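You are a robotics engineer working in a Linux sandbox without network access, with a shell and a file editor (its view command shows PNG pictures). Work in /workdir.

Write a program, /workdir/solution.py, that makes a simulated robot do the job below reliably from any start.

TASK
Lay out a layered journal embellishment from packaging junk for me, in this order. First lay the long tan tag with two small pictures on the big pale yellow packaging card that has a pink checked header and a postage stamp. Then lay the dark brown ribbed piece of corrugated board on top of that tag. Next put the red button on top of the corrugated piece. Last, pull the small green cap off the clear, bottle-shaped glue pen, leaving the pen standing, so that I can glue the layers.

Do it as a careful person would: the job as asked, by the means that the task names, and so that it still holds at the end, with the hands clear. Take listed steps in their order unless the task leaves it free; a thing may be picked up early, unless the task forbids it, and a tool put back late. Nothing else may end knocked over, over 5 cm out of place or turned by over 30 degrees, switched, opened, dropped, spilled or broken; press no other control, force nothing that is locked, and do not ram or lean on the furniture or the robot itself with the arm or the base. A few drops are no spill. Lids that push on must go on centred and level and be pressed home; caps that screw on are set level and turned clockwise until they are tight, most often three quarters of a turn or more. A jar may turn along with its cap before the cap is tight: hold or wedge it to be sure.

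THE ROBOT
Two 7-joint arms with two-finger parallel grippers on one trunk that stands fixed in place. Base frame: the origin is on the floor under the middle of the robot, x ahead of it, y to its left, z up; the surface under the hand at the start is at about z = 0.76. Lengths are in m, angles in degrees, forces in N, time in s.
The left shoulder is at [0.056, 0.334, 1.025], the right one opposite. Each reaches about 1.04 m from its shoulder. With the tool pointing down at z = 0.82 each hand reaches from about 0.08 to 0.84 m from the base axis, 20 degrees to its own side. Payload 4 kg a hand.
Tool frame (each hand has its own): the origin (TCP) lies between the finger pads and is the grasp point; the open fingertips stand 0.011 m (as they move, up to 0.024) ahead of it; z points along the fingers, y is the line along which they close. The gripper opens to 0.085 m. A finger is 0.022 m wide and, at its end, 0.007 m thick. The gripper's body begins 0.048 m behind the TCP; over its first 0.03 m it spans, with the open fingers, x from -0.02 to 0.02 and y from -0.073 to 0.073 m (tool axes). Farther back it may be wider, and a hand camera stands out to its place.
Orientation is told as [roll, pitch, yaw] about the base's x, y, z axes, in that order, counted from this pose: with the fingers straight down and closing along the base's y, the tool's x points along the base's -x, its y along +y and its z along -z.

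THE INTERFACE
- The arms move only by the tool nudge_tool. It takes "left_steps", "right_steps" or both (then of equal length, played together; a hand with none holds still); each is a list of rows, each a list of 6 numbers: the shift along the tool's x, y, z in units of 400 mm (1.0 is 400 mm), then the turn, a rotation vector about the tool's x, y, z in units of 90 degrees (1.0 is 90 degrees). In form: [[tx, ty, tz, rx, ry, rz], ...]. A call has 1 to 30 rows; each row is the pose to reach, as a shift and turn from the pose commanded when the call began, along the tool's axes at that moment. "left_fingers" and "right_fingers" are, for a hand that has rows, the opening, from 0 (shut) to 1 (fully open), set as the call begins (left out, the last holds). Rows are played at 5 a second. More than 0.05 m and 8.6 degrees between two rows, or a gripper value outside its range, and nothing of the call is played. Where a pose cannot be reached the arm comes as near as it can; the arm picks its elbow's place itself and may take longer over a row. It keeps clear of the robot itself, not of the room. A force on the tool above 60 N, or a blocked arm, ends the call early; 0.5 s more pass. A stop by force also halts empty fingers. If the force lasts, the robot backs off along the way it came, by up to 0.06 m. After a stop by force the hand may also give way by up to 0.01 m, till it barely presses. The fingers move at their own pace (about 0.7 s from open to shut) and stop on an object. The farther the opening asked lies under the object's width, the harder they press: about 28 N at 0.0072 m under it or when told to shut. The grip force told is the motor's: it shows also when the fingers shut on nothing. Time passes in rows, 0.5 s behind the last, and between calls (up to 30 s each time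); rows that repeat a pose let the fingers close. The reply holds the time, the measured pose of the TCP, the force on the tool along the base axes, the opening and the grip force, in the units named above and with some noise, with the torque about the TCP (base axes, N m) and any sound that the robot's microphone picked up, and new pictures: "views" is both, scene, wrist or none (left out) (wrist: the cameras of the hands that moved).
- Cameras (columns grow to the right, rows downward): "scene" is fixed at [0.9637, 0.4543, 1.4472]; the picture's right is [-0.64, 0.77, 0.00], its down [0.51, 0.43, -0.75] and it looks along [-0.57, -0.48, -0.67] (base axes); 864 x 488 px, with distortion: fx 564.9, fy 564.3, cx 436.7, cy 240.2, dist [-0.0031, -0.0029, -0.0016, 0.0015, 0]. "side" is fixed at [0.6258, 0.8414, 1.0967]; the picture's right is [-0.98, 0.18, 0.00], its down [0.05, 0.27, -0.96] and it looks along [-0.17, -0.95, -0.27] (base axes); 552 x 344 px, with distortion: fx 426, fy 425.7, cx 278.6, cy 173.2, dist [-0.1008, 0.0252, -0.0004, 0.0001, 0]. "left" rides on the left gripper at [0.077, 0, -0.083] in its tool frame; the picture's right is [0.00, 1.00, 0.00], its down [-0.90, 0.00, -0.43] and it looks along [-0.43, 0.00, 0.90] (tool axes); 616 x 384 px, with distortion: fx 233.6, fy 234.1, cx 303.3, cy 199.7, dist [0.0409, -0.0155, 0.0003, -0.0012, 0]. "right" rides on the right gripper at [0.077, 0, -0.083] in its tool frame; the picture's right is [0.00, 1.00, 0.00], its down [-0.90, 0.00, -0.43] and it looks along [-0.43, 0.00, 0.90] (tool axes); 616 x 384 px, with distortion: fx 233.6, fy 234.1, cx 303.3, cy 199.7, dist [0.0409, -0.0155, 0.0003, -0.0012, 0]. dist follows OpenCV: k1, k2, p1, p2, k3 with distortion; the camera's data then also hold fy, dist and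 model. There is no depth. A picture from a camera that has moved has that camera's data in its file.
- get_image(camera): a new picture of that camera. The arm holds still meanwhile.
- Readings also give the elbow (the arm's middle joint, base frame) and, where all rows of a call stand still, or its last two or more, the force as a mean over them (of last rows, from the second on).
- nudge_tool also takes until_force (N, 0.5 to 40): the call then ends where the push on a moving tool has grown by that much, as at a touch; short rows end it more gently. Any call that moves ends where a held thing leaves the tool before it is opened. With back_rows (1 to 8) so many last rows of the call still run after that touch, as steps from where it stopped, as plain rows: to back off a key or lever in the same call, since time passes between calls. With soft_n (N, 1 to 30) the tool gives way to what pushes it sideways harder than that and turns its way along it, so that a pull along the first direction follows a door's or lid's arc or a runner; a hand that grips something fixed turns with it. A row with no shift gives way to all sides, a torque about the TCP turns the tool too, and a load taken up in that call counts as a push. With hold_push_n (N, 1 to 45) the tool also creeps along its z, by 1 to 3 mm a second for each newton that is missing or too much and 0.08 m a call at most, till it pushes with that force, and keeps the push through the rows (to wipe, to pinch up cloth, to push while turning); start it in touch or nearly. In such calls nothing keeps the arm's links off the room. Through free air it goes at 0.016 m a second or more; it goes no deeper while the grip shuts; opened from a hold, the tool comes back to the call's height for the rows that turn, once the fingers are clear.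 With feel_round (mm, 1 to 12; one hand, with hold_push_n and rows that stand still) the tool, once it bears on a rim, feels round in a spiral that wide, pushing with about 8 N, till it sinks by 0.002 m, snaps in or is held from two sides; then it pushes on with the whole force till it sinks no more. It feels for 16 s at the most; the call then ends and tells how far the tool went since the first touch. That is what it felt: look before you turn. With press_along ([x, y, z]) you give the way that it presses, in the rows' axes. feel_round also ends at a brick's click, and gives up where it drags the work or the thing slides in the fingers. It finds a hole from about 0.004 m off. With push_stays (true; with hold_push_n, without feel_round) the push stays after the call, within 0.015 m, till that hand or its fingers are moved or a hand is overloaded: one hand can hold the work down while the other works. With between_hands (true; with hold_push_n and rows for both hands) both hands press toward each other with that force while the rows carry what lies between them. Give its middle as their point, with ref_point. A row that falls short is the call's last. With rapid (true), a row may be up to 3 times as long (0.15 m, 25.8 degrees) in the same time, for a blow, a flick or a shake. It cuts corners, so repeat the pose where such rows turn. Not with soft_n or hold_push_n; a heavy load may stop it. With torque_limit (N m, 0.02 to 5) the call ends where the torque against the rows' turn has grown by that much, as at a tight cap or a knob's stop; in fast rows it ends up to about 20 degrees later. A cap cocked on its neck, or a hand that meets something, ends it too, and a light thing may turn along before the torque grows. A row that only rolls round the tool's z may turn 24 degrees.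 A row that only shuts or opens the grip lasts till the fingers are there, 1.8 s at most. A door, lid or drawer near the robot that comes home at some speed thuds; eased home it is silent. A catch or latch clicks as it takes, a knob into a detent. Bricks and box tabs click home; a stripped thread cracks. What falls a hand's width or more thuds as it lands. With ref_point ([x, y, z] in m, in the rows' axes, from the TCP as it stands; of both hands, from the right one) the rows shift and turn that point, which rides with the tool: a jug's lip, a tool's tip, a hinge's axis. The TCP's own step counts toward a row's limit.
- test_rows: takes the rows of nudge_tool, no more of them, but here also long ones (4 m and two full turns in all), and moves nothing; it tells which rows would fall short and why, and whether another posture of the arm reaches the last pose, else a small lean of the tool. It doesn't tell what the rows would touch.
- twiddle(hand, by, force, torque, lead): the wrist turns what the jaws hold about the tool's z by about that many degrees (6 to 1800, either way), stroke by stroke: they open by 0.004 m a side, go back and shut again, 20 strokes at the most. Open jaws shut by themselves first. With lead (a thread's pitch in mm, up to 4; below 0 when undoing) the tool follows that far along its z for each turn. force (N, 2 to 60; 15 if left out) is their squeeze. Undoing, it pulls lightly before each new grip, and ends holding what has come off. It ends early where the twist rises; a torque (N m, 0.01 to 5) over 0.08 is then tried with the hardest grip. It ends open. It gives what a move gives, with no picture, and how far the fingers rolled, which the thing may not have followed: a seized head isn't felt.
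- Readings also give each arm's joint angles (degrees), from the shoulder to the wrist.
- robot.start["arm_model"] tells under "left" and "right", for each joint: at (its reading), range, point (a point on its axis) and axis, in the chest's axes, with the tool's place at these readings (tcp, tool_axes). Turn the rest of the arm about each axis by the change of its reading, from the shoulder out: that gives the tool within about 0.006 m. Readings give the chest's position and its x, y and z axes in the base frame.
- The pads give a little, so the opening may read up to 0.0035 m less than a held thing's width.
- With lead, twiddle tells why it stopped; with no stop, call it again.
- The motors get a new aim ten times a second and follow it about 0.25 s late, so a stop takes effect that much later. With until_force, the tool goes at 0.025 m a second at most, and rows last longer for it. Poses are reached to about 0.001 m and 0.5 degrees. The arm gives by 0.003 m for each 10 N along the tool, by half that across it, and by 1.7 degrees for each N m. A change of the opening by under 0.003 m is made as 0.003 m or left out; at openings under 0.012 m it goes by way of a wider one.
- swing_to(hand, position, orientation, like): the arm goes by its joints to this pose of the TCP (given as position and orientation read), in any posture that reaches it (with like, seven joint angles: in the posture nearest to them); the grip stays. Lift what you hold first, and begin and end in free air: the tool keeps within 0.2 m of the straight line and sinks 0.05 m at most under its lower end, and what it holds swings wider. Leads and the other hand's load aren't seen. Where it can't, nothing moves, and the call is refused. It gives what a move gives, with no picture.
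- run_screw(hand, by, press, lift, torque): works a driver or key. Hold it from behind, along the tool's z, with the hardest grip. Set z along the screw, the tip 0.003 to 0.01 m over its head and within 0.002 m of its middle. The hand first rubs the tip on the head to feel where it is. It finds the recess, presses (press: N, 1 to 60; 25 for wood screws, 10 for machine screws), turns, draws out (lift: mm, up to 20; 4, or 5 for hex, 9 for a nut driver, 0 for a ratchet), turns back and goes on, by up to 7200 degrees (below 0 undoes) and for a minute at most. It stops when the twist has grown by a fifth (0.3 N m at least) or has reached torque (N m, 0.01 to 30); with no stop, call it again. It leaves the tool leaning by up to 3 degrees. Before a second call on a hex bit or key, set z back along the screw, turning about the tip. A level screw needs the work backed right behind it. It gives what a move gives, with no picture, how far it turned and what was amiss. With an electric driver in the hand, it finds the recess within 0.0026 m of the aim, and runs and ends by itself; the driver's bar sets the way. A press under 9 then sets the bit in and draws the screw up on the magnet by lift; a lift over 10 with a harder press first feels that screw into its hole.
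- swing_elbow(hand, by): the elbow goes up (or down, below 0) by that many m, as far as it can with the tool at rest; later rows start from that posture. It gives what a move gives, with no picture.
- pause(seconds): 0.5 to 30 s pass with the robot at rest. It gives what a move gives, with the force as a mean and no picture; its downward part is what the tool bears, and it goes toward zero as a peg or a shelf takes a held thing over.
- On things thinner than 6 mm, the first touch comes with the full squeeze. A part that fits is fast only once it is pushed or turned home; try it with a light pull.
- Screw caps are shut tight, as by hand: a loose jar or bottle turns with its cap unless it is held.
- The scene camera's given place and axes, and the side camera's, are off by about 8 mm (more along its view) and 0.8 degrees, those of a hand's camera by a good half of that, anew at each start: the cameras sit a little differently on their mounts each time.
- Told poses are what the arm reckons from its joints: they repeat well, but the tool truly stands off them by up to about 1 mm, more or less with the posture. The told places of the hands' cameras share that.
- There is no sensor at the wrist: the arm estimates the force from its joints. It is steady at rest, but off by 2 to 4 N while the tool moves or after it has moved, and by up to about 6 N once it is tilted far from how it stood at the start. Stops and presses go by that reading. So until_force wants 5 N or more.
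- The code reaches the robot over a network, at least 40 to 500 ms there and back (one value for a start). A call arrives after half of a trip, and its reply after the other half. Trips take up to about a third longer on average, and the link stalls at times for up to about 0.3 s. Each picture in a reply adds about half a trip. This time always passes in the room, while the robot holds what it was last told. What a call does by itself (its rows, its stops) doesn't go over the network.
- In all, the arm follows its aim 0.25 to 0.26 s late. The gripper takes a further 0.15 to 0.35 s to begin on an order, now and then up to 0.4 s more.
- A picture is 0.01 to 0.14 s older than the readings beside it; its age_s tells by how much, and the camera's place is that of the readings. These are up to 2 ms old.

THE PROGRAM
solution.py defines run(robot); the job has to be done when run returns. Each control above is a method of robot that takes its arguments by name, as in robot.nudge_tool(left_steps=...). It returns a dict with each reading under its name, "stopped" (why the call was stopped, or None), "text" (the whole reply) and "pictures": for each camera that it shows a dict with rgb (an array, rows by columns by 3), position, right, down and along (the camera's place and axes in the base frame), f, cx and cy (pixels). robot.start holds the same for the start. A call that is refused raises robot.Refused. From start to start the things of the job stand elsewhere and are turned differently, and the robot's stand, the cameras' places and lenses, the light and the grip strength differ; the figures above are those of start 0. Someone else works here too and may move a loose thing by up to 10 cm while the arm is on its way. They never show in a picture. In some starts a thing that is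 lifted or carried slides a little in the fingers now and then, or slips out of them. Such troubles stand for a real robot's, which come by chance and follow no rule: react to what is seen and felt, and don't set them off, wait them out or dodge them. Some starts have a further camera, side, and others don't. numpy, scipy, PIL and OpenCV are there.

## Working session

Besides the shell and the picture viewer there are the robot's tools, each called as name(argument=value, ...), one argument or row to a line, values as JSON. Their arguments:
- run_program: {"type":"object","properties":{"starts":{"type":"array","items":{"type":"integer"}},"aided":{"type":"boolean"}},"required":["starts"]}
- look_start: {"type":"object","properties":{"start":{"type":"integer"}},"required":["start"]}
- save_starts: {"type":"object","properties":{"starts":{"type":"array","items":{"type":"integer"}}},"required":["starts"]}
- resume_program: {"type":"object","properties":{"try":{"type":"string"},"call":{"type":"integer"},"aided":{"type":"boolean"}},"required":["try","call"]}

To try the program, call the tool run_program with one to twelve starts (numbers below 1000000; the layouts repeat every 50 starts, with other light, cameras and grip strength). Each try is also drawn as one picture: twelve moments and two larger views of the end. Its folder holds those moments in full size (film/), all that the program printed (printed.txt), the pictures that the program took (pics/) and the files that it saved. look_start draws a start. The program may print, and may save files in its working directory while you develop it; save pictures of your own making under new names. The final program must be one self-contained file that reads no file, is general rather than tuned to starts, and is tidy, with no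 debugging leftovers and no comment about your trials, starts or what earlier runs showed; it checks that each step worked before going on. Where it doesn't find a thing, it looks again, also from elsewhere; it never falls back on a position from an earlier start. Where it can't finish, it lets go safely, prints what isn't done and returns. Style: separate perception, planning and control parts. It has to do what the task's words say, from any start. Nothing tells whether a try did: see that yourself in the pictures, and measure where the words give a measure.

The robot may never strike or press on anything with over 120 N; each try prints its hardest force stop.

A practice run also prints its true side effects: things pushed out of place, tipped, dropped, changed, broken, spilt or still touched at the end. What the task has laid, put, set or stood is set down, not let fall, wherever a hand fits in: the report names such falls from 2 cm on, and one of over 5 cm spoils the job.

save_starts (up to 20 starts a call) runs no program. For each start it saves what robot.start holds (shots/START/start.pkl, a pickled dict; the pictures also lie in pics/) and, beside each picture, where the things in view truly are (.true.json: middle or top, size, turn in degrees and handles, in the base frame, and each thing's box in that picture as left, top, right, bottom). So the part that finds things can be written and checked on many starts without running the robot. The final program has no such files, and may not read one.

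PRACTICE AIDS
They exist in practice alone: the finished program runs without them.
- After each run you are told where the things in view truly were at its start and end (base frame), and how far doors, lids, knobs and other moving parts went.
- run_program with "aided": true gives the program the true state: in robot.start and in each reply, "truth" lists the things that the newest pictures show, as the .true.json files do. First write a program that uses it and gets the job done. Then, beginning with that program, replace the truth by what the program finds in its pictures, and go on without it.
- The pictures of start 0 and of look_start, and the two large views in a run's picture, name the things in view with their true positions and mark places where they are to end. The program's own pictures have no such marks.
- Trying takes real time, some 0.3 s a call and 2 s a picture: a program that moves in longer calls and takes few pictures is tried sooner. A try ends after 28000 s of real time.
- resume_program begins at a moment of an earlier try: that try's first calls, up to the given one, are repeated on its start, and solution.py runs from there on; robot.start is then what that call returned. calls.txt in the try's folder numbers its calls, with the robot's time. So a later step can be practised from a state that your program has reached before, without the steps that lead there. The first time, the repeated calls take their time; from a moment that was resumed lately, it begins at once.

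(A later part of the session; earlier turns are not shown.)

```bash
cd /workdir; cat src/c_things.py
```

```text
# ======================================================================================================================
# Perception: things
# ======================================================================================================================

def ramp(value, low, high):
    """-1 at `low`, rising to 1 at `high`."""
    return np.clip(2 * (value - low) / (high - low) - 1, -1, 1)


def is_red(red, yellow, dark):
    return np.minimum.reduce([ramp(red, 0.2, 0.42), ramp(yellow, -0.1, 0.0), ramp(dark, 1.9, 1.5)])


def is_brown(red, yellow, dark):
    return np.minimum.reduce([ramp(dark, 0.32, 0.5), ramp(yellow, 0.06, 0.16), ramp(red, 0.28, 0.2)])


def is_tan(red, yellow, dark):
    """Dark cells count neither way, since the piece and the button may lie on the tag."""
    tan = np.minimum.reduce([ramp(red + yellow + 0.3 * dark, 0.21, 0.35), ramp(red, 0.24, 0.17), ramp(red, -0.05, 0.02)])
    return tan * (1 - ramp(dark, 0.5, 0.7)) / 2


def is_yellow(red, yellow, dark):
    """Warmer cells count neither way, since the other layers may lie on the card."""
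    pale = np.minimum(ramp(yellow, 0.05, 0.14), ramp(red, -0.12, -0.06))
    return pale * (1 - ramp(red + 0.3 * dark, 0.05, 0.12)) / 2


def is_green(red, yellow, dark):
    return np.minimum(ramp(red, -0.2, -0.4), ramp(yellow, -0.04, 0.04))


def box(x_from, x_to, y_from, y_to):
    return np.array([(x_from, y_from), (x_to, y_from), (x_to, y_to), (x_from, y_to)])


def disc(radius):
    return radius * np.array([heading(angle)[:2] for angle in range(0, 360, 30)])


# A flat thing: its outline about its middle (anticlockwise), the patches in it that have other colours, its thickness,
# the test for its colour, how much its face must show that colour and its surroundings must not, and its possible turns.
Shape = namedtuple("Shape", "name outline patches thickness colour least_shown least_contrast turns")

TAG_HALF_LENGTH, TAG_HALF_WIDTH = 0.071, 0.0312
CARD_HALF_LENGTH, CARD_HALF_WIDTH = 0.095, 0.0625  # of the yellow part
TAG = Shape("tag", box(-TAG_HALF_LENGTH, TAG_HALF_LENGTH, -TAG_HALF_WIDTH, TAG_HALF_WIDTH),
            [box(-0.02, 0.016, -0.023, 0.012), box(0.026, 0.07, -0.023, 0.012), box(0.036, 0.07, 0.012, 0.029)],
            0.001, is_tan, 0.35, 0.45, range(0, 360, 6))
CARD = Shape("card", box(-CARD_HALF_LENGTH, CARD_HALF_LENGTH, -CARD_HALF_WIDTH, CARD_HALF_WIDTH), [],
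             0.002, is_yellow, 0.4, 0.45, range(-90, 90, 4))
PIECE = Shape("corrugated piece", np.array([(-0.041, -0.0237), (0.0495, -0.009), (0.052, 0.0088), (-0.034, 0.0228)]), [],
              0.0025, is_brown, 0.6, 0.6, range(0, 360, 8))
BUTTON = Shape("red button", disc(0.008), [], 0.0025, is_red, 0.7, 0.75, [0])
CAP = Shape("cap", disc(0.0055), [], 0.0065, is_green, 0.7, 0.5, [0])  # once it is on the table, standing or lying
LOWER_LAYERS = {CARD.name: [], TAG.name: [CARD], PIECE.name: [CARD, TAG], BUTTON.name: [CARD, TAG, PIECE],
                CAP.name: [CARD, TAG, PIECE]}
CAP_HALF_LENGTH, CAP_HEIGHT = 0.0095, 0.11  # the height is that of its middle while it is on the pen
CAP_PROFILE = [(-1, 0.0068), (-0.2, 0.0064), (0.3, 0.0053), (0.75, 0.0035), (1, 0.0015)]  # radii from base to tip


class Place(namedtuple("Place", "centre angle")):
    """Where a flat thing lies: its middle, at the height of what bears it, and the direction of its x axis."""

    def carry(self, points):
        """Points of the thing's own frame in the base frame."""
        return self.centre + points[..., :1] * heading(self.angle) + points[..., 1:2] * heading(self.angle + 90)

    def local(self, point):
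        return np.array([(point - self.centre) @ heading(self.angle + turn) for turn in (0, 90)])


class Upright(Place):
    """Where the cap stands on its base."""


def beyond(shape, place, points):
    """How far points lie outside a flat thing's outline; below zero inside it."""
    corners = place.carry(shape.outline)[:, :2]
    sides = np.roll(corners, -1, axis=0) - corners
    normals = sides[:, ::-1] * (1, -1) / np.linalg.norm(sides, axis=1, keepdims=True)
    return np.sum((points[..., None, :2] - corners) * normals, axis=-1).max(axis=-1)


def stencils(shape, angle, cell):
    """Masks of the thing's plain face, of its patches and of a band round it, as they lie in a plan."""
    band = int(round(0.01 / cell))
    radius = int(np.linalg.norm(shape.outline, axis=1).max() / cell) + band + 2

    def drawn(polygons):
        mask = np.zeros((2 * radius + 1,) * 2, np.uint8)
        for polygon in polygons:
            corners = Place(np.zeros(3), angle).carry(polygon)[:, 1::-1] / cell + radius
            cv2.fillPoly(mask, [np.int32(np.round(corners * 16))], 1, shift=4)
        return mask

    whole, patches = drawn([shape.outline]), drawn(shape.patches)
    gap = cv2.distanceTransform(1 - whole, cv2.DIST_L2, 3)
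    return np.float32(cv2.erode(whole, None) > patches), np.float32(patches), np.float32((gap > 0.002 / cell - 0.1) & (gap <= band))


def match_shape(plan, shape, edge, reach, least_seen):
    """The place within reach of the plan's middle that agrees best with the thing's form and colour, and how well; or None."""
    away = np.abs(plan.points - plan.points.mean(axis=(0, 1))).max(axis=2)
    usable = plan.seen & (plan.points[..., 0] > edge + 0.001)
    fit, seen = np.float32(shape.colour(*plan.colour) * usable), np.float32(usable)
    best, cell, angle = 0.0, None, None
    for turn in shape.turns:
        face, patches, band = stencils(shape, turn, plan.cell)
        weights = face / face.sum() - 0.7 * band / band.sum() - 0.2 * patches / max(patches.sum(), 1)
        scores = cv2.filter2D(fit, -1, weights, borderType=cv2.BORDER_CONSTANT)
        scores -= 0.35 * cv2.filter2D(seen, -1, np.abs(weights), borderType=cv2.BORDER_CONSTANT)
        _, score, _, peak = cv2.minMaxLoc(scores, np.uint8(away < reach + 0.02))
        if score > best:
            best, cell, angle = score, peak, turn
    if cell is None or away[cell[::-1]] > reach:
        return None
    face, _, band = stencils(shape, angle, plan.cell)
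    size = len(face)
    fit, seen, on_table = (np.pad(layer, size // 2)[cell[1]:cell[1] + size, cell[0]:cell[0] + size]
                           for layer in (fit, seen, np.float32(plan.points[..., 0] > edge)))
    face_seen, band_seen = np.sum(face * seen), np.sum(band * seen)
    if face_seen < max(least_seen * np.sum(face * on_table), 0.3 * face.sum()):
        return None
    if band_seen < 0.8 * least_seen * np.sum(band * on_table) or np.sum(band * fit) > -shape.least_contrast * band_seen:
        return None
    agreeing, against = np.sum(face * np.maximum(fit, 0)), np.sum(face * np.maximum(-fit, 0))
    if agreeing < shape.least_shown * face_seen or against > 0.2 * agreeing:
        return None
    return best, Place(at_height(plan.places(cell), plan.z - shape.thickness), float(angle))


def fit_outline(view, shape, place, edge):
    """Moves a rough place till the thing's outline lies on the edges that the view shows."""
    plan = Plan(view, place.centre, np.linalg.norm(shape.outline, axis=1).max() + 0.02, place.centre[2] + shape.thickness)
    ends = np.roll(shape.outline, -1, axis=0)
    spots, normals = [], []
    for start, end in zip(shape.outline, ends):
        length = np.linalg.norm(end - start)
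        parts = int(np.ceil(length / 0.004))
        spots += [start + (end - start) * (k + 0.5) / parts for k in range(parts)]
        normals += [np.array([end[1] - start[1], start[0] - end[0]]) / length] * parts
    spots, normals = np.array(spots), np.array(normals)
    ink = tones(cv2.GaussianBlur(plan.rgb.astype(np.float32), (0, 0), 0.8)) @ (1, 1, -1)
    usable = plan.seen & (plan.points[..., 0] > edge + 0.001)
    levers = np.c_[normals, spots[:, 0] * normals[:, 1] - spots[:, 1] * normals[:, 0]]
    for span in (0.006, 0.004, 0.003):
        offsets = np.arange(-span, span + 1e-6, 0.00025)
        probes = place.carry(spots[:, None] + offsets[:, None] * normals[:, None])
        drop = -np.gradient(plan.sample(ink, probes), axis=1) * 4
        drop *= plan.sample(usable, probes).min(axis=1, keepdims=True) > 0.99
        peak = drop.max(axis=1, keepdims=True)
        crest = np.maximum(drop - 0.7 * peak, 0) + 1e-9
        shifts = crest @ offsets / crest.sum(axis=1)
        trust = np.clip(peak[:, 0] / 0.04, 0, 1) ** 2
        step = np.zeros(3)
        for _ in range(6):
            weights = trust / (1 + ((levers @ step - shifts) / 0.001) ** 2)
            step = np.linalg.solve(levers.T * weights @ levers + np.diag([0.1, 0.1, 1e-4]), levers.T @ (weights * shifts))
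        place = Place(place.carry(step[:2]), place.angle + np.degrees(step[2]))
    return place


def middle_and_area(polygon):
    moments = cv2.moments(polygon)
    return np.array([moments["m10"], moments["m01"]], np.float32) / moments["m00"], moments["m00"]


def fit_cap(view, rough):
    """The place that gives the cap its silhouette: it stands, or lies with its tip in the direction of the angle."""
    plan = Plan(view, rough.centre, 0.018, rough.centre[2] + CAP.thickness, 0.0004)
    solid = np.array([(*spot, along * CAP_HALF_LENGTH) for along, radius in CAP_PROFILE for spot in disc(radius)])

    def hull(points):
        return cv2.convexHull(np.float32((points - rough.centre)[:, :2] * 1000))[:, 0]

    outline = hull(plan.points[is_green(*plan.colour) > 0])
    middle, area = middle_and_area(outline)
    fits = []
    for kind, angle in [(Upright, 0)] + [(Place, angle) for angle in range(0, 360, 5)]:
        axes = np.eye(3) if kind is Upright else np.array([heading(angle + 90), UP, heading(angle)])
        points = rough.centre + (CAP_HALF_LENGTH if kind is Upright else CAP.thickness) * UP + solid @ axes
        model = hull(view.on_plane(view.pixels(points), plan.z))
        model_middle, model_area = middle_and_area(model)
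        model = np.float32((model - model_middle) * np.sqrt(area / model_area))
        overlap, _ = cv2.intersectConvexConvex(outline - middle, model)
        fits.append((overlap, kind(rough.centre + at_height(middle - model_middle, 0) / 1000, angle)))
    return max(fits, key=lambda fit: fit[0])[1]


def find_flat(views, shape, edge, near=None, reach=0.27, least_seen=0.85):
    """Where the thing lies within `reach` of a point, or else of the cameras; None if no view shows enough of it."""
    size = np.linalg.norm(shape.outline, axis=1).max()
    cell = float(np.interp(size, [0.01, 0.05, 0.11], [0.0013, 0.002, 0.004]))
    matches = []
    for view in views:
        centre = at_height(view.position, TABLE) if near is None else near
        plan = Plan(view, centre, reach + size + 0.01, centre[2] + shape.thickness, cell)
        matches += [(*match, view) for match in [match_shape(plan, shape, edge, reach, least_seen)] if match]
    if not matches:
        return None
    _, rough, view = max(matches, key=lambda match: match[0])
    return fit_cap(view, rough) if shape is CAP else fit_outline(view, shape, rough, edge)


def find_tag_slide(view, end, direction, slope, edge):
    """How far the held tag's middle is from where it would be if it sloped down from `end` in this direction, as far as seen."""
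    middle = end + TAG_HALF_LENGTH * heading(direction)
    place = find_flat([view.tilted(end, -slope * heading(direction + 90))], TAG, edge, middle, 0.04, 0.4)
    return place.centre - middle if place else np.zeros(3)


def find_table_edge(views):
    """The x of the table's near edge, which runs along y: there the pale top ends and the floor shows."""
    steps = 0
    for view in views:
        plan = Plan(view, (0.35, view.position[1]), np.array([0.2, 0.3]))
        red, yellow, dark = plan.colour
        bare = np.minimum(ramp(np.abs(red) + np.abs(yellow), 0.3, 0.06), ramp(dark, 0.9, 0.2))
        steps = steps + np.sum((bare[3:] - bare[:-3]) * (plan.seen[3:] & plan.seen[:-3]), axis=1)
    if steps.max() < 150:
        return None
    return float(plan.origin[0] + plan.cell * (1.5 + np.average(np.arange(len(steps)),
                                                                 weights=np.maximum(steps - 0.7 * steps.max(), 0))))


class TableMap:
    """Which parts of the table have been seen bare."""
    CENTRE, REACH, CELL = np.array([0.55, 0.0]), np.array([0.4, 0.7]), 0.002

    def __init__(self, edge):
        self.edge, self.origin = edge, self.CENTRE - self.REACH
        self.bare = np.zeros(np.int32(np.round(2 * self.REACH / self.CELL)) + 1, np.uint8)

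    def update(self, view):
        plan = Plan(view, self.CENTRE, self.REACH, cell=self.CELL)
        red, yellow, dark = (cv2.medianBlur(layer.astype(np.float32), 3) for layer in plan.colour)
        steep = np.linalg.norm(plan.points - view.position, axis=2) < 2 * (view.position[2] - TABLE)
        fresh = plan.seen & steep
        self.bare[fresh] = ((np.abs(red) < 0.1) & (np.abs(yellow) < 0.1) & (dark < 0.4))[fresh]

    def bare_without(self, things):
        """The parts that would be bare without these things, given as (shape, place) pairs."""
        bare = self.bare.copy()
        for shape, place in things:
            corners = np.int32(np.round((place.carry(shape.outline)[:, 1::-1] - self.origin[::-1]) / self.CELL))
            cv2.fillPoly(bare, [corners], 1)
            cv2.polylines(bare, [corners], True, 1, 6)
        return bare

    def take_away(self, shape, place):
        self.bare = self.bare_without([(shape, place)])

    def clearance(self, without=()):
        """A function that gives the distance from points to the nearest thing other than these."""
        free = self.bare_without(without)
        rim = int((self.edge + 0.004 - self.origin[0]) / self.CELL)
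        free[:rim] = 1
        gaps = cv2.distanceTransform(free, cv2.DIST_L2, 5) * self.CELL

        def gap_at(points):
            cells = np.int32((points[..., :2] - self.origin) / self.CELL + 0.5)
            return gaps[np.clip(cells[..., 0], 0, gaps.shape[0] - 1), np.clip(cells[..., 1], 0, gaps.shape[1] - 1)]

        return gap_at


def green_spots(view):
    """The bright green patches in a view, each as its ray and its apparent width in radians."""
    red, yellow, light = np.moveaxis(tones(cv2.GaussianBlur(view.rgb, (0, 0), 0.7)) - view.table_tone, -1, 0)
    green = np.uint8((red < -0.38) & (yellow > 0.06) & (light > -1.1)) & view.unhidden
    _, labels, stats, middles = cv2.connectedComponentsWithStats(cv2.morphologyEx(green, cv2.MORPH_CLOSE, None))
    spots = []
    for label, (stat, middle) in enumerate(zip(stats, middles)):
        if label and stat[cv2.CC_STAT_AREA] >= 25 and np.percentile(light[labels == label], 75) > -0.75:
            ray = view.rays(middle)[0]
            spots.append((ray, np.sqrt(stat[cv2.CC_STAT_AREA] * (ray @ view.axes[:, 2]) ** 3) / view.matrix[0, 0]))
    return spots


def find_cap(views):
    """The middle of the green cap on the standing pen, from the two views that fix it best; or None."""
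    best, cap = 0.0, None
    sights = [(view.position, *spot) for view in views for spot in green_spots(view)]
    for pair in combinations(sights, 2):
        spread = np.linalg.norm(np.cross(pair[0][1], pair[1][1]))
        if spread < 0.18 or np.linalg.norm(pair[0][0] - pair[1][0]) < 0.04:
            continue
        across = [np.eye(3) - np.outer(ray, ray) for _, ray, _ in pair]
        point = np.linalg.solve(sum(across), sum(m @ origin for m, (origin, _, _) in zip(across, pair)))
        miss = np.linalg.norm(across[0] @ (point - pair[0][0]))
        sized = all(0.009 < width * (point - origin) @ ray < 0.021 for origin, ray, width in pair)
        if sized and miss < 0.004 and abs(point[2] - TABLE - CAP_HEIGHT) < 0.015 and spread / (miss + 0.002) > best:
            best, cap = spread / (miss + 0.002), point
    return cap


def shows_green_at(view, point):
    offset = point - view.position
    return any(np.linalg.norm(np.cross(ray, offset)) < 0.008 for ray, _ in green_spots(view))


def likeness(first, second, foot, top):
    """How alike two views from about one place show an upright thing between these points, from -1 to 1."""
    across = heading(bearing(foot - first.position) + 90) * np.linspace(-0.022, 0.022, 44)[:, None]
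    points = np.linspace(foot, top, 100)[:, None] + across
    a, b = (cv2.remap(view.rgb, view.pixels(points).astype(np.float32), None, cv2.INTER_AREA) for view in (first, second))
    return float(cv2.matchTemplate(b, a[4:-4, 6:-6], cv2.TM_CCOEFF_NORMED).max())
```

```bash
cd /workdir; cat dev/debug.py; cat dev/e14.py; cat dev/build.sh dev/sum.sh dev/lg.sh; cat dev/lib.py; cat dev/sub.py
```

```text
# ---- development tail ----
import pickle as _pk, inspect as _ins
_NAMES={'tag':'finished kraft tag','card':'cream hang card with a checked header','corrugated piece':'piece of inked corrugated board','red button':'red button','cap':'cap of the glue pen','pen':'glue pen'}
_T={}; _log=open('log.txt','w'); _views=[]; _n=[0]; _finds=[]
def _p(*a): print('%3d'%_n[0],*a,file=_log,flush=True)
def _true(shape):
    t=_T.get(_NAMES[shape.name])
    if t is None: return None
    c=np.array(t['centre']); a=t['yaw']
    if shape is TAG: return Place(Place(c,a).carry(np.array([-0.002,-0.0017])),a+0.5)
    if shape is PIECE: return Place(Place(c,a+78).carry(np.array([-0.0003,-0.0068])),a+78)
    if shape is CARD: return Place(Place(c,a+90).carry(np.array([-0.0095,0.001])),a+90)
    return Place(c,0)
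def _note(r):
    _n[0]+=1
    for t in r.get('truth') or []:
        o=_T.get(t['name']); _T[t['name']]=t
        if o and 'yaw' in t and (np.linalg.norm(np.array(o['centre'])-t['centre'])>0.0025 or abs(o['tilt']-t['tilt'])>3): _p('      ~',t['name'][:14],t['centre'],t['yaw'],t['tilt'],t['foot_top_z'])
        elif o: _T[t['name']]=dict(o) if 0 else t
_call=Link.call
def _c(self,control,**k):
    who=[f.function for f in _ins.stack(0)[1:6] if f.function not in('play',)]
    try: return _call(self,control,**k)
    finally:
        r=self.readings; h=k.get('hand') or ('left' if 'left_steps' in k else 'right')
        _n[0]+=1; _p('t%.0f'%r['time_s'],'<'.join(who[:3]),h[0],r[h+'_position'],[round(x) for x in r[h+'_orientation']],'Fz',r[h+'_wrist_force'][2],'w',r[h+'_grip_width'],r[h+'_gripper_force'],'q',[round(x) for x in r[h+'_joint angles']],(r['stopped'] or '')[:90]); _n[0]-=1; _note(r)
Link.call=_c
def _look(self):
    r=self.link.robot.get_image(camera=self.side); _note(r)
    v=View(r['pictures'][self.side],self.pose,self.opening,self.mount); v.n=_n[0]
    _views.append(dict(n=_n[0],side=self.side,pic={k:x for k,x in v.picture.items() if k!='rgb'},hand=tuple(v.hand),opening=v.opening,mount=self.mount.copy(),T=dict(_T))); _pk.dump(_views,open('views.pkl','wb'))
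    return v
Arm.look=_look
_ff=find_flat
def find_flat(views,shape,edge,centre=None,reach=0.27,least=0.85):
    p=_ff(views,shape,edge,centre,reach,least); t=_true(shape)
    s='none' if p is None else '%s %.0f'%(np.round(p.centre,3).tolist(),p.angle)
    if p and t: s+=' err %s %.1f'%(np.round(t.local(at_height(p.centre,t.centre[2]))*1000,1).tolist(),0 if shape is BUTTON else wrap(p.angle-t.angle,0,180))
    _p('   find',shape.name,reach,s)
    return p
_fc=find_cap
def find_cap(views):
    p=_fc(views); t=_T.get(_NAMES['cap']); _p('   find cap',p if p is None else np.round(p,4).tolist(),'err',t and p is not None and np.round((p-t['centre'])*1000,1).tolist()); return p
_fm=fit_mount
def fit_mount(v,c):
    m,n=_fm(v,c); _p('   mount',np.round(m[:3]*1000,1),np.round(m[3:],2),n); return m,n
_fe=find_table_edge
def find_table_edge(v):
    e=_fe(v); _p('   edge',e); return e
_pp=plan_push
def plan_push(*a):
    s=_pp(*a); _p('   plan',s and (s.side,s.opening,np.round(s.course[[0,-1]],3).tolist())); return s
_lk=likeness
def likeness(*a):
    x=_lk(*a); _p('   likeness',x); return x
_print=print
def print(*a,**k):
    if 'file' not in k: _print('%3d'%_n[0],'>>',*a,file=_log,flush=True)
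    _print(*a,**k)
_run=run
def run(robot):
    _note(robot.start); _n[0]=0; _run(robot)
_fs=find_tag_slide
def find_tag_slide(*a):
    x=_fs(*a); _p('   slide',x if x is None else np.round(x*1000,1)); return x
def _st(tag):
    g=lambda n:_T.get(n) and (_T[n]['centre'],_T[n].get('yaw'),_T[n].get('tilt'),_T[n].get('foot_top_z',[0])[0])
    r=job.link.readings
    _print(tag,'L',r['left_position'],r['left_wrist_force'],'R',r['right_position'],r['right_wrist_force'],r['right_grip_width'],'pen',g('glue pen'),'card',g(_NAMES['card']) and g(_NAMES['card'])[0])
def run(robot):
    global job
    _note(robot.start); _n[0]=0
    job=Job(robot); job.cap=np.array([0.8357,0.0317,0.8673]); job.left.yaw_guide=120; job.right.yaw_guide=-125
    p=job.right
    p.move(cap_grip_pose(job.cap),step=0.006)
    p.set_fingers(0.004); _st('shut')
    grip=p.pose
    p.play([shifted(grip, rise * UP) for rise in (*np.arange(0.003, 0.02, 0.003), 0.026, 0.034)]); _st('pulled')
    job.left.look(); _st('end')
#!/bin/sh
cd /workdir; cat src/[a-z]_*.py > solution.py; [ "$1" = debug ] && cat dev/debug.py >> solution.py; python3 -m py_compile solution.py && wc -l solution.py
#!/bin/sh
# sum.sh NNN : short account of each start of a batch
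for d in /workdir/runs/$1_start*; do echo "== $d"; grep -E ">> (Trou|Stop|The)|   find .* none|None|   plan|likeness" $d/log.txt | sed 's/ q \[[^]]*\]//' | cut -c1-130 | head -${2:-14}; done
#!/bin/sh
# lg.sh run from to : compact log
awk -v a=${2:-0} -v b=${3:-9999} '$1>=a && $1<=b' /workdir/runs/$1*/log.txt | sed 's/ q \[[^]]*\]//; s/stopped in row [0-9]* ([a-z]* hand): //' | cut -c1-${4:-140}
import pickle,sys,json,time,glob
exec(''.join(open(f).read() for f in sorted(glob.glob('/workdir/src/[a-z]_*.py'))))
sys.path.insert(0,'/workdir/dev'); from mont import mont
np.set_printoptions(precision=4,suppress=True,linewidth=200)
NAMES={'tag':'finished kraft tag','card':'cream hang card with a checked header','corrugated piece':'piece of inked corrugated board','red button':'red button'}
def true_place(shape,T):
    t=T.get(NAMES[shape.name])
    if t is None: return None
    c=np.array(t['centre']); a=t['yaw']
    if shape is TAG: return Place(Place(c,a).carry(np.array([-0.003,-0.002])),a-0.7)
    if shape is PIECE: return Place(Place(c,a+78).carry(np.array([-0.0003,-0.0068])),a+78)
    if shape is CARD: return Place(Place(c,a+90).carry(np.array([-0.011,0])),a+90)
    return Place(c,0)
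def err(shape,p,t):
    return np.r_[t.local(at_height(p.centre,t.centre[2]))*1000,0 if shape is BUTTON else wrap(p.angle-t.angle,0,180 if shape is CARD else 360)]
def start_views(s):
    S=pickle.load(open(f'/workdir/shots/{s}/start.pkl','rb'))
    T={t['name']:t for c in('scene','left','right') for t in json.load(open(f'/workdir/shots/{s}/pics/000_{c}.true.json'))['things']}
    return [View(S['pictures'][h],Pose(np.array(S[h+'_position']),np.array(S[h+'_orientation'])),0.0853,np.zeros(6)) for h in('left','right')],T

def run_views(folder):
    """views of a debug run by call number"""
    import re
    V=pickle.load(open(folder+'/views.pkl','rb')); out={}
    files=sorted(f for f in glob.glob(folder+'/pics/*.png') if not f.split('/')[-1].startswith('000'))
    last={d['side']:d['mount'] for d in V}
    for d,f in zip(V,files):
        pic=dict(d['pic']); pic['rgb']=cv2.imread(f)[...,::-1].copy()
        v=View(pic,Pose(*d['hand']),d['opening'],last[d['side']]); v.T=d['T']; v.file=f; v.n=d['n']; v.side=d['side']; out[d['n']]=v
    return out
def show_plan(plan,shape=None,places=(),scale=2):
    im=plan.rgb[...,::-1].copy(); im[~plan.seen]//=3
    ims=[im]
    if shape is not None:
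        f=shape.colour(*plan.colour)*plan.seen
        ims.append(cv2.cvtColor(np.uint8(127+127*f),cv2.COLOR_GRAY2BGR))
    out=[]
    for im in ims:
        im=cv2.resize(im,None,fx=scale,fy=scale,interpolation=cv2.INTER_NEAREST)
        for p,c in zip(places,[(0,0,255),(0,255,0),(255,0,0)]):
            if p is None: continue
            pts=((p.carry(shape.outline)[:,:2]-plan.origin)/plan.cell+0.5)[:,::-1]*scale
            cv2.polylines(im,[np.int32(pts*16)],True,c,1,cv2.LINE_AA,4)
        out.append(im[::-1,::-1])
    return np.hstack(out)
def sub(p,pairs):
    p='/workdir/'+p; s=open(p).read()
    for a,b in pairs:
        assert s.count(a)==1,(p,a,s.count(a))
        s=s.replace(a,b)
    open(p,'w').write(s)
```

```bash
cd /workdir; for d in runs/033_start22 runs/033_start24 runs/028_start12; do echo == $d; n=$(grep -n "hold_pen" $d/log.txt | head -1 | cut -d: -f1); tail -n +$n $d/log.txt | sed 's/ q \[[^]]*\]//; s/stopped in row [0-9]* ([a-z]* hand): //' | cut -c1-150 | head -40; done
```

```text
== runs/033_start22
132 t314 move<travel<hold_pen l [0.7963, 0.1003, 0.9415] [0, 70, 120] Fz 2.3 w 0.0623 0.1 
133 t316 move<hold_pen<pull_cap l [0.806, 0.0825, 0.8438] [0, 70, 120] Fz 2.6 w 0.0623 0.0 
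134 t321 move<travel<hold_pen r [0.7924, -0.0308, 0.9481] [0, 45, -125] Fz 0.5 w 0.0399 0.1 
136    find cap [0.8358, 0.0319, 0.8675] err [-0.2, 0.9, -3.5]
137 t325 move<hold_pen<pull_cap l [0.8335, 0.0354, 0.8221] [0, 70, 120] Fz 3.6 w 0.0623 0.0 
138 t326 move<hold_pen<pull_cap r [0.8125, -0.0008, 0.9122] [0, 45, -125] Fz -0.7 w 0.0399 0.2 
140    find cap [0.8359, 0.0319, 0.8673] err [-0.1, 0.9, -3.7]
141 t329 set_fingers<hold_pen<pull_cap l [0.8336, 0.0357, 0.8225] [0, 70, 120] Fz 3.7 w 0.0336 20.8 
143    find cap [0.8357, 0.0317, 0.8673] err [0.7, 1.7, -3.7]
144 t333 move<pull_cap<attempt r [0.8291, 0.0218, 0.883] [0, 45, -125] Fz -0.1 w 0.0399 0.0 
145 t335 set_fingers<pull_cap<attempt r [0.8291, 0.0211, 0.8859] [0, 45, -125] Fz 3.2 w 0.0109 20.5 
145       ~ glue pen [0.837, 0.034, 0.819] -113.0 3 [0.761, 0.876]
145       ~ cap of the glu [0.839, 0.035, 0.871] -113.0 2 [0.862, 0.881]
146 t338 pull_cap<attempt<run r [0.8288, 0.022, 0.9176] [0, 45, -125] Fz 0.2 w 0.0105 21.4 
146       ~ finished kraft [0.754, 0.168, 0.765] -168.0 3 [0.761, 0.769]
146       ~ cream hang car [0.775, 0.181, 0.765] -88.0 3 [0.76, 0.771]
146       ~ piece of inked [0.759, 0.162, 0.767] 114.0 3 [0.762, 0.772]
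146       ~ red button [0.764, 0.136, 0.767] 54.0 4 [0.765, 0.769]
146       ~ cap of the glu [0.839, 0.036, 0.902] -112.0 4 [0.892, 0.912]
146       ~ small postmark [0.915, -0.028, 0.762] -66.0 1 [0.762, 0.763]
147 >> Done: pulling the cap off the glue pen.
148 t341 move<lower_cap<put_cap_down r [0.6339, 0.0202, 0.8136] [0, 45, -125] Fz -0.2 w 0.0105 20.6 
148       ~ cap of the glu [0.645, 0.035, 0.799] -112.0 4 [0.789, 0.808]
149 t343 touch_down<lower_cap<put_cap_down r [0.6333, 0.0208, 0.7921] [0, 45, -125] Fz 0.8 w 0.0105 20.9 
149       ~ cap of the glu [0.644, 0.035, 0.777] -112.0 4 [0.767, 0.787]
150 t345 touch_down<lower_cap<put_cap_down r [0.6328, 0.0201, 0.7851] [0, 45, -125] Fz 1.6 w 0.0105 21.1 the force on the tool changed by as much as w
150       ~ cap of the glu [0.643, 0.035, 0.77] -112.0 4 [0.76, 0.78]
151 t347 set_fingers<lower_cap<put_cap_down r [0.6329, 0.0203, 0.7852] [0, 45, -125] Fz 0.5 w 0.0297 0.1 
151       ~ cap of the glu [0.643, 0.034, 0.769] -112.0 0 [0.76, 0.779]
152 t349 move<lower_cap<put_cap_down r [0.6164, -0.003, 0.8437] [0, 45, -125] Fz 0.1 w 0.0297 0.1 
153 t351 set_fingers<release_pen<put_cap_down l [0.8335, 0.0357, 0.8224] [0, 70, 120] Fz 1.9 w 0.0623 0.0 
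153       ~ glue pen [0.834, 0.029, 0.817] -103.0 0 [0.761, 0.874]
154 t353 move<release_pen<put_cap_down l [0.8141, 0.0684, 0.8355] [0, 70, 120] Fz 1.6 w 0.0623 0.0 
154       ~ plain white ca [0.799, 0.161, 0.762] -99.0 2 [0.76, 0.765]
154       ~ plum-headed st [0.871, 0.178, 0.764] -132.0 2 [0.76, 0.767]
155 t354 move<release_pen<put_cap_down l [0.806, 0.0835, 0.8439] [0, 70, 120] Fz 1.9 w 0.0623 0.1 
155       ~ windmill posta [0.852, 0.208, 0.769] -89.0 3 [0.769, 0.77]
156    likeness 0.8650878667831421
157 t356 park<free_arm<look_over r [0.5001, -0.0033, 0.9699] [0, 45, -125] Fz 1.3 w 0.0297 0.0 
158 t361 swing<park<free_arm r [0.3999, -0.4404, 0.9998] [0, 0, -120] Fz 1.1 w 0.0297 0.0 
== runs/033_start24
152 t350 move<travel<hold_pen l [0.7446, 0.0501, 0.9415] [0, 70, 120] Fz -2.9 w 0.062 0.0 
153 t352 move<hold_pen<pull_cap l [0.7536, 0.0333, 0.8443] [0, 70, 120] Fz -2.3 w 0.062 0.1 
154 t356 move<travel<hold_pen r [0.7405, -0.0809, 0.9488] [0, 45, -125] Fz -1.0 w 0.04 0.0 
156    find cap [0.7855, -0.0197, 0.8679] err [-0.5, -0.7, -3.1]
157 t360 move<hold_pen<pull_cap l [0.7834, -0.0158, 0.8224] [-1, 70, 119] Fz -0.3 w 0.062 0.1 
158 t362 move<hold_pen<pull_cap r [0.7627, -0.0529, 0.9116] [0, 45, -125] Fz -1.1 w 0.04 0.1 
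160    find cap [0.7854, -0.0194, 0.8672] err [-0.6, -0.4, -3.8]
161 t365 set_fingers<hold_pen<pull_cap l [0.7835, -0.0158, 0.8225] [-1, 70, 119] Fz -0.7 w 0.0337 31.0 
163    find cap [0.784, -0.0203, 0.8673] err [0.0, -0.3, -3.7]
164 t368 move<pull_cap<attempt r [0.7771, -0.0298, 0.8837] [0, 45, -125] Fz -0.5 w 0.04 0.1 
165 t370 set_fingers<pull_cap<attempt r [0.7772, -0.0309, 0.8862] [0, 45, -125] Fz 2.1 w 0.0112 25.1 
165       ~ cap of the glu [0.786, -0.018, 0.871] -115.0 1 [0.862, 0.88]
166 t373 pull_cap<attempt<run r [0.777, -0.0299, 0.918] [0, 45, -125] Fz -1.2 w 0.0112 24.7 
166       ~ cap of the glu [0.786, -0.017, 0.903] -115.0 2 [0.893, 0.912]
167 >> Done: pulling the cap off the glue pen.
168 t376 move<lower_cap<put_cap_down r [0.5839, -0.0306, 0.8141] [0, 45, -125] Fz -0.5 w 0.0112 23.9 
168       ~ cap of the glu [0.592, -0.017, 0.799] -114.0 2 [0.79, 0.809]
169 t378 touch_down<lower_cap<put_cap_down r [0.5828, -0.03, 0.7918] [0, 45, -125] Fz -0.7 w 0.0112 24.6 
169       ~ cap of the glu [0.591, -0.017, 0.777] -114.0 2 [0.767, 0.786]
170 t380 touch_down<lower_cap<put_cap_down r [0.5836, -0.03, 0.7853] [0, 45, -125] Fz -0.4 w 0.0112 25.1 the force on the tool changed by as much as w
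170       ~ cap of the glu [0.592, -0.017, 0.77] -115.0 2 [0.761, 0.78]
171 t382 set_fingers<lower_cap<put_cap_down r [0.5836, -0.0299, 0.7854] [0, 45, -125] Fz -0.5 w 0.0299 0.1 
172 t384 move<lower_cap<put_cap_down r [0.5675, -0.0535, 0.8435] [0, 45, -126] Fz -1.6 w 0.0299 0.1 
173 t386 set_fingers<release_pen<put_cap_down l [0.7836, -0.0156, 0.8228] [-1, 70, 119] Fz -2.4 w 0.062 0.1 
174 t388 move<release_pen<put_cap_down l [0.7642, 0.0173, 0.8365] [-1, 70, 119] Fz -1.8 w 0.062 0.0 
175 t389 move<release_pen<put_cap_down l [0.754, 0.0336, 0.8442] [1, 70, 121] Fz -2.6 w 0.062 0.0 
176    likeness 0.9458730816841125
177 t391 park<free_arm<look_over r [0.4993, -0.0535, 0.9701] [0, 45, -126] Fz -0.7 w 0.0299 0.0 
178 t395 swing<park<free_arm r [0.3995, -0.4402, 1.0002] [0, 0, -120] Fz -0.9 w 0.0299 0.1 
179 t399 move<travel<look_over l [0.5537, 0.0049, 0.9174] [0, 0, 146] Fz 1.0 w 0.0847 0.2 
180    find cap 0.03 [0.591, -0.016, 0.76] 0 err [-0.6, 1.4] 0.0
181 t401 move<travel<look_over l [0.5558, 0.0073, 0.9168] [0, 0, 147] Fz 1.8 w 0.0847 0.1 
182    find cap 0.03 [0.591, -0.016, 0.76] 0 err [-0.7, 1.2] 0.0
182 >> Done: setting the cap down.
183 t404 move<travel<look_over l [0.6796, 0.112, 0.9164] [0, 0, 160] Fz 2.9 w 0.0847 0.1 
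184    find card 0.03 [0.721, 0.096, 0.76] 5 err [3.8, 0.8] 0.4
185    find tag 0.05 [0.71, 0.095, 0.762] 7 err [-3.2, 3.6] -0.2
186    find corrugated piece 0.05 [0.711, 0.096, 0.763] 8 err [-2.5, 2.2] -0.0
187    find red button 0.05 [0.706, 0.096, 0.766] 1 err [-5.3, -0.4] 0.0
188 t410 park<finish<attempt l [0.4998, 0.1122, 0.9701] [0, 0, 160] Fz 0.9 w 0.0847 0.0 
== runs/028_start12
141 t290 move<travel<hold_pen l [0.7451, 0.0482, 0.9419] [0, 70, 120] Fz -0.7 w 0.0624 0.1 
142 t292 move<hold_pen<pull_cap l [0.7548, 0.0321, 0.8455] [0, 70, 120] Fz 0.1 w 0.0624 0.1 
143 t296 move<travel<hold_pen r [0.7413, -0.0824, 0.9495] [0, 45, -125] Fz -0.6 w 0.0401 0.0 
145    find cap [0.7859, -0.0201, 0.8694] err [-0.1, -1.1, -1.6]
146 t299 move<hold_pen<pull_cap l [0.7835, -0.0168, 0.8238] [0, 70, 120] Fz -1.0 w 0.0624 0.1 
147 t301 move<hold_pen<pull_cap r [0.7632, -0.0533, 0.9136] [0, 45, -125] Fz -0.3 w 0.0401 0.0 
149    find cap [0.7858, -0.0194, 0.8697] err [-0.2, -0.4, -1.3]
150 t303 set_fingers<hold_pen<pull_cap l [0.7838, -0.0165, 0.8237] [0, 70, 120] Fz -2.9 w 0.0336 21.9 
150       ~ cap of the glu [0.783, -0.021, 0.871] -116.0 2 [0.862, 0.881]
152    find cap [0.7834, -0.021, 0.8695] err [0.4, 0.0, -1.5]
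153 t306 move<pull_cap<attempt r [0.7768, -0.0304, 0.8849] [0, 45, -125] Fz -0.3 w 0.0401 0.1 
154 t308 set_fingers<pull_cap<attempt r [0.7766, -0.0312, 0.8866] [0, 45, -125] Fz 1.7 w 0.012 25.0 
155 t310 pull_cap<attempt<run r [0.7765, -0.0305, 0.9201] [0, 45, -125] Fz -0.6 w 0.0115 24.2 
155       ~ cap of the glu [0.783, -0.019, 0.904] -112.0 3 [0.894, 0.914]
156 >> Done: pulling the cap off the glue pen.
157 t313 move<lower_cap<put_cap_down r [0.5836, -0.0308, 0.8138] [0, 45, -125] Fz -1.8 w 0.0115 24.8 
157       ~ cap of the glu [0.59, -0.02, 0.798] -112.0 2 [0.789, 0.808]
158 t314 touch_down<lower_cap<put_cap_down r [0.5842, -0.0298, 0.7925] [0, 45, -125] Fz 1.3 w 0.0115 24.4 
158       ~ cap of the glu [0.591, -0.019, 0.777] -112.0 3 [0.767, 0.787]
159 t317 touch_down<lower_cap<put_cap_down r [0.5841, -0.0298, 0.7852] [0, 45, -125] Fz 1.1 w 0.0115 24.7 the force on the tool changed by as much as 
159       ~ cap of the glu [0.591, -0.019, 0.77] -112.0 3 [0.76, 0.779]
160 t318 set_fingers<lower_cap<put_cap_down r [0.5841, -0.0297, 0.7852] [0, 45, -125] Fz 0.1 w 0.0295 0.1 
161 t320 move<lower_cap<put_cap_down r [0.5677, -0.0528, 0.8434] [0, 45, -125] Fz 0.4 w 0.0295 0.0 
162 t322 set_fingers<release_pen<put_cap_down l [0.784, -0.0165, 0.8239] [0, 70, 120] Fz -1.7 w 0.0619 0.0 
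163 t323 move<release_pen<put_cap_down l [0.7655, 0.0153, 0.8377] [0, 70, 120] Fz -0.5 w 0.0619 0.0 
164 t324 move<release_pen<put_cap_down l [0.7541, 0.0333, 0.846] [0, 70, 120] Fz -1.8 w 0.0619 0.0 
165    likeness 0.9709372520446777
166 t326 park<free_arm<look_over r [0.5, -0.0522, 0.9703] [0, 45, -125] Fz 0.1 w 0.0295 0.1 
167 t330 swing<park<free_arm r [0.3996, -0.4405, 1.0001] [0, 0, -120] Fz 1.3 w 0.0295 0.1 
168 t334 move<travel<look_over l [0.5553, 0.0049, 0.918] [0, 0, 146] Fz -1.2 w 0.0847 0.0 
169    find cap 0.14 [0.591, -0.02, 0.76] 0 err [0.2, -0.7] 0.0
170 t336 move<travel<look_over l [0.5547, 0.0035, 0.9173] [0, 0, 146] Fz -1.4 w 0.0847 0.0 
171    find cap 0.14 [0.591, -0.02, 0.76] 0 err [0.2, -0.9] 0.0
171 >> Done: setting the cap down.
172 t338 move<travel<look_over l [0.6816, 0.1105, 0.9171] [0, 0, 160] Fz -0.8 w 0.0847 0.0 
173    find card 0.14 [0.724, 0.094, 0.76] 5 err [5.1, -2.2] 0.3
174    find tag 0.04 [0.713, 0.091, 0.762] 8 err [-3.0, 1.1] -0.7
175    find corrugated piece 0.04 [0.714, 0.091, 0.763] 9 err [-1.3, -0.7] -0.0
176    find red button 0.04 [0.71, 0.092, 0.766] -0 err [-2.0, 0.9] 0.0
177 t342 park<finish<attempt l [0.4998, 0.11, 0.9694] [0, 0, 160] Fz -1.8 w 0.0847 0.1 
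```

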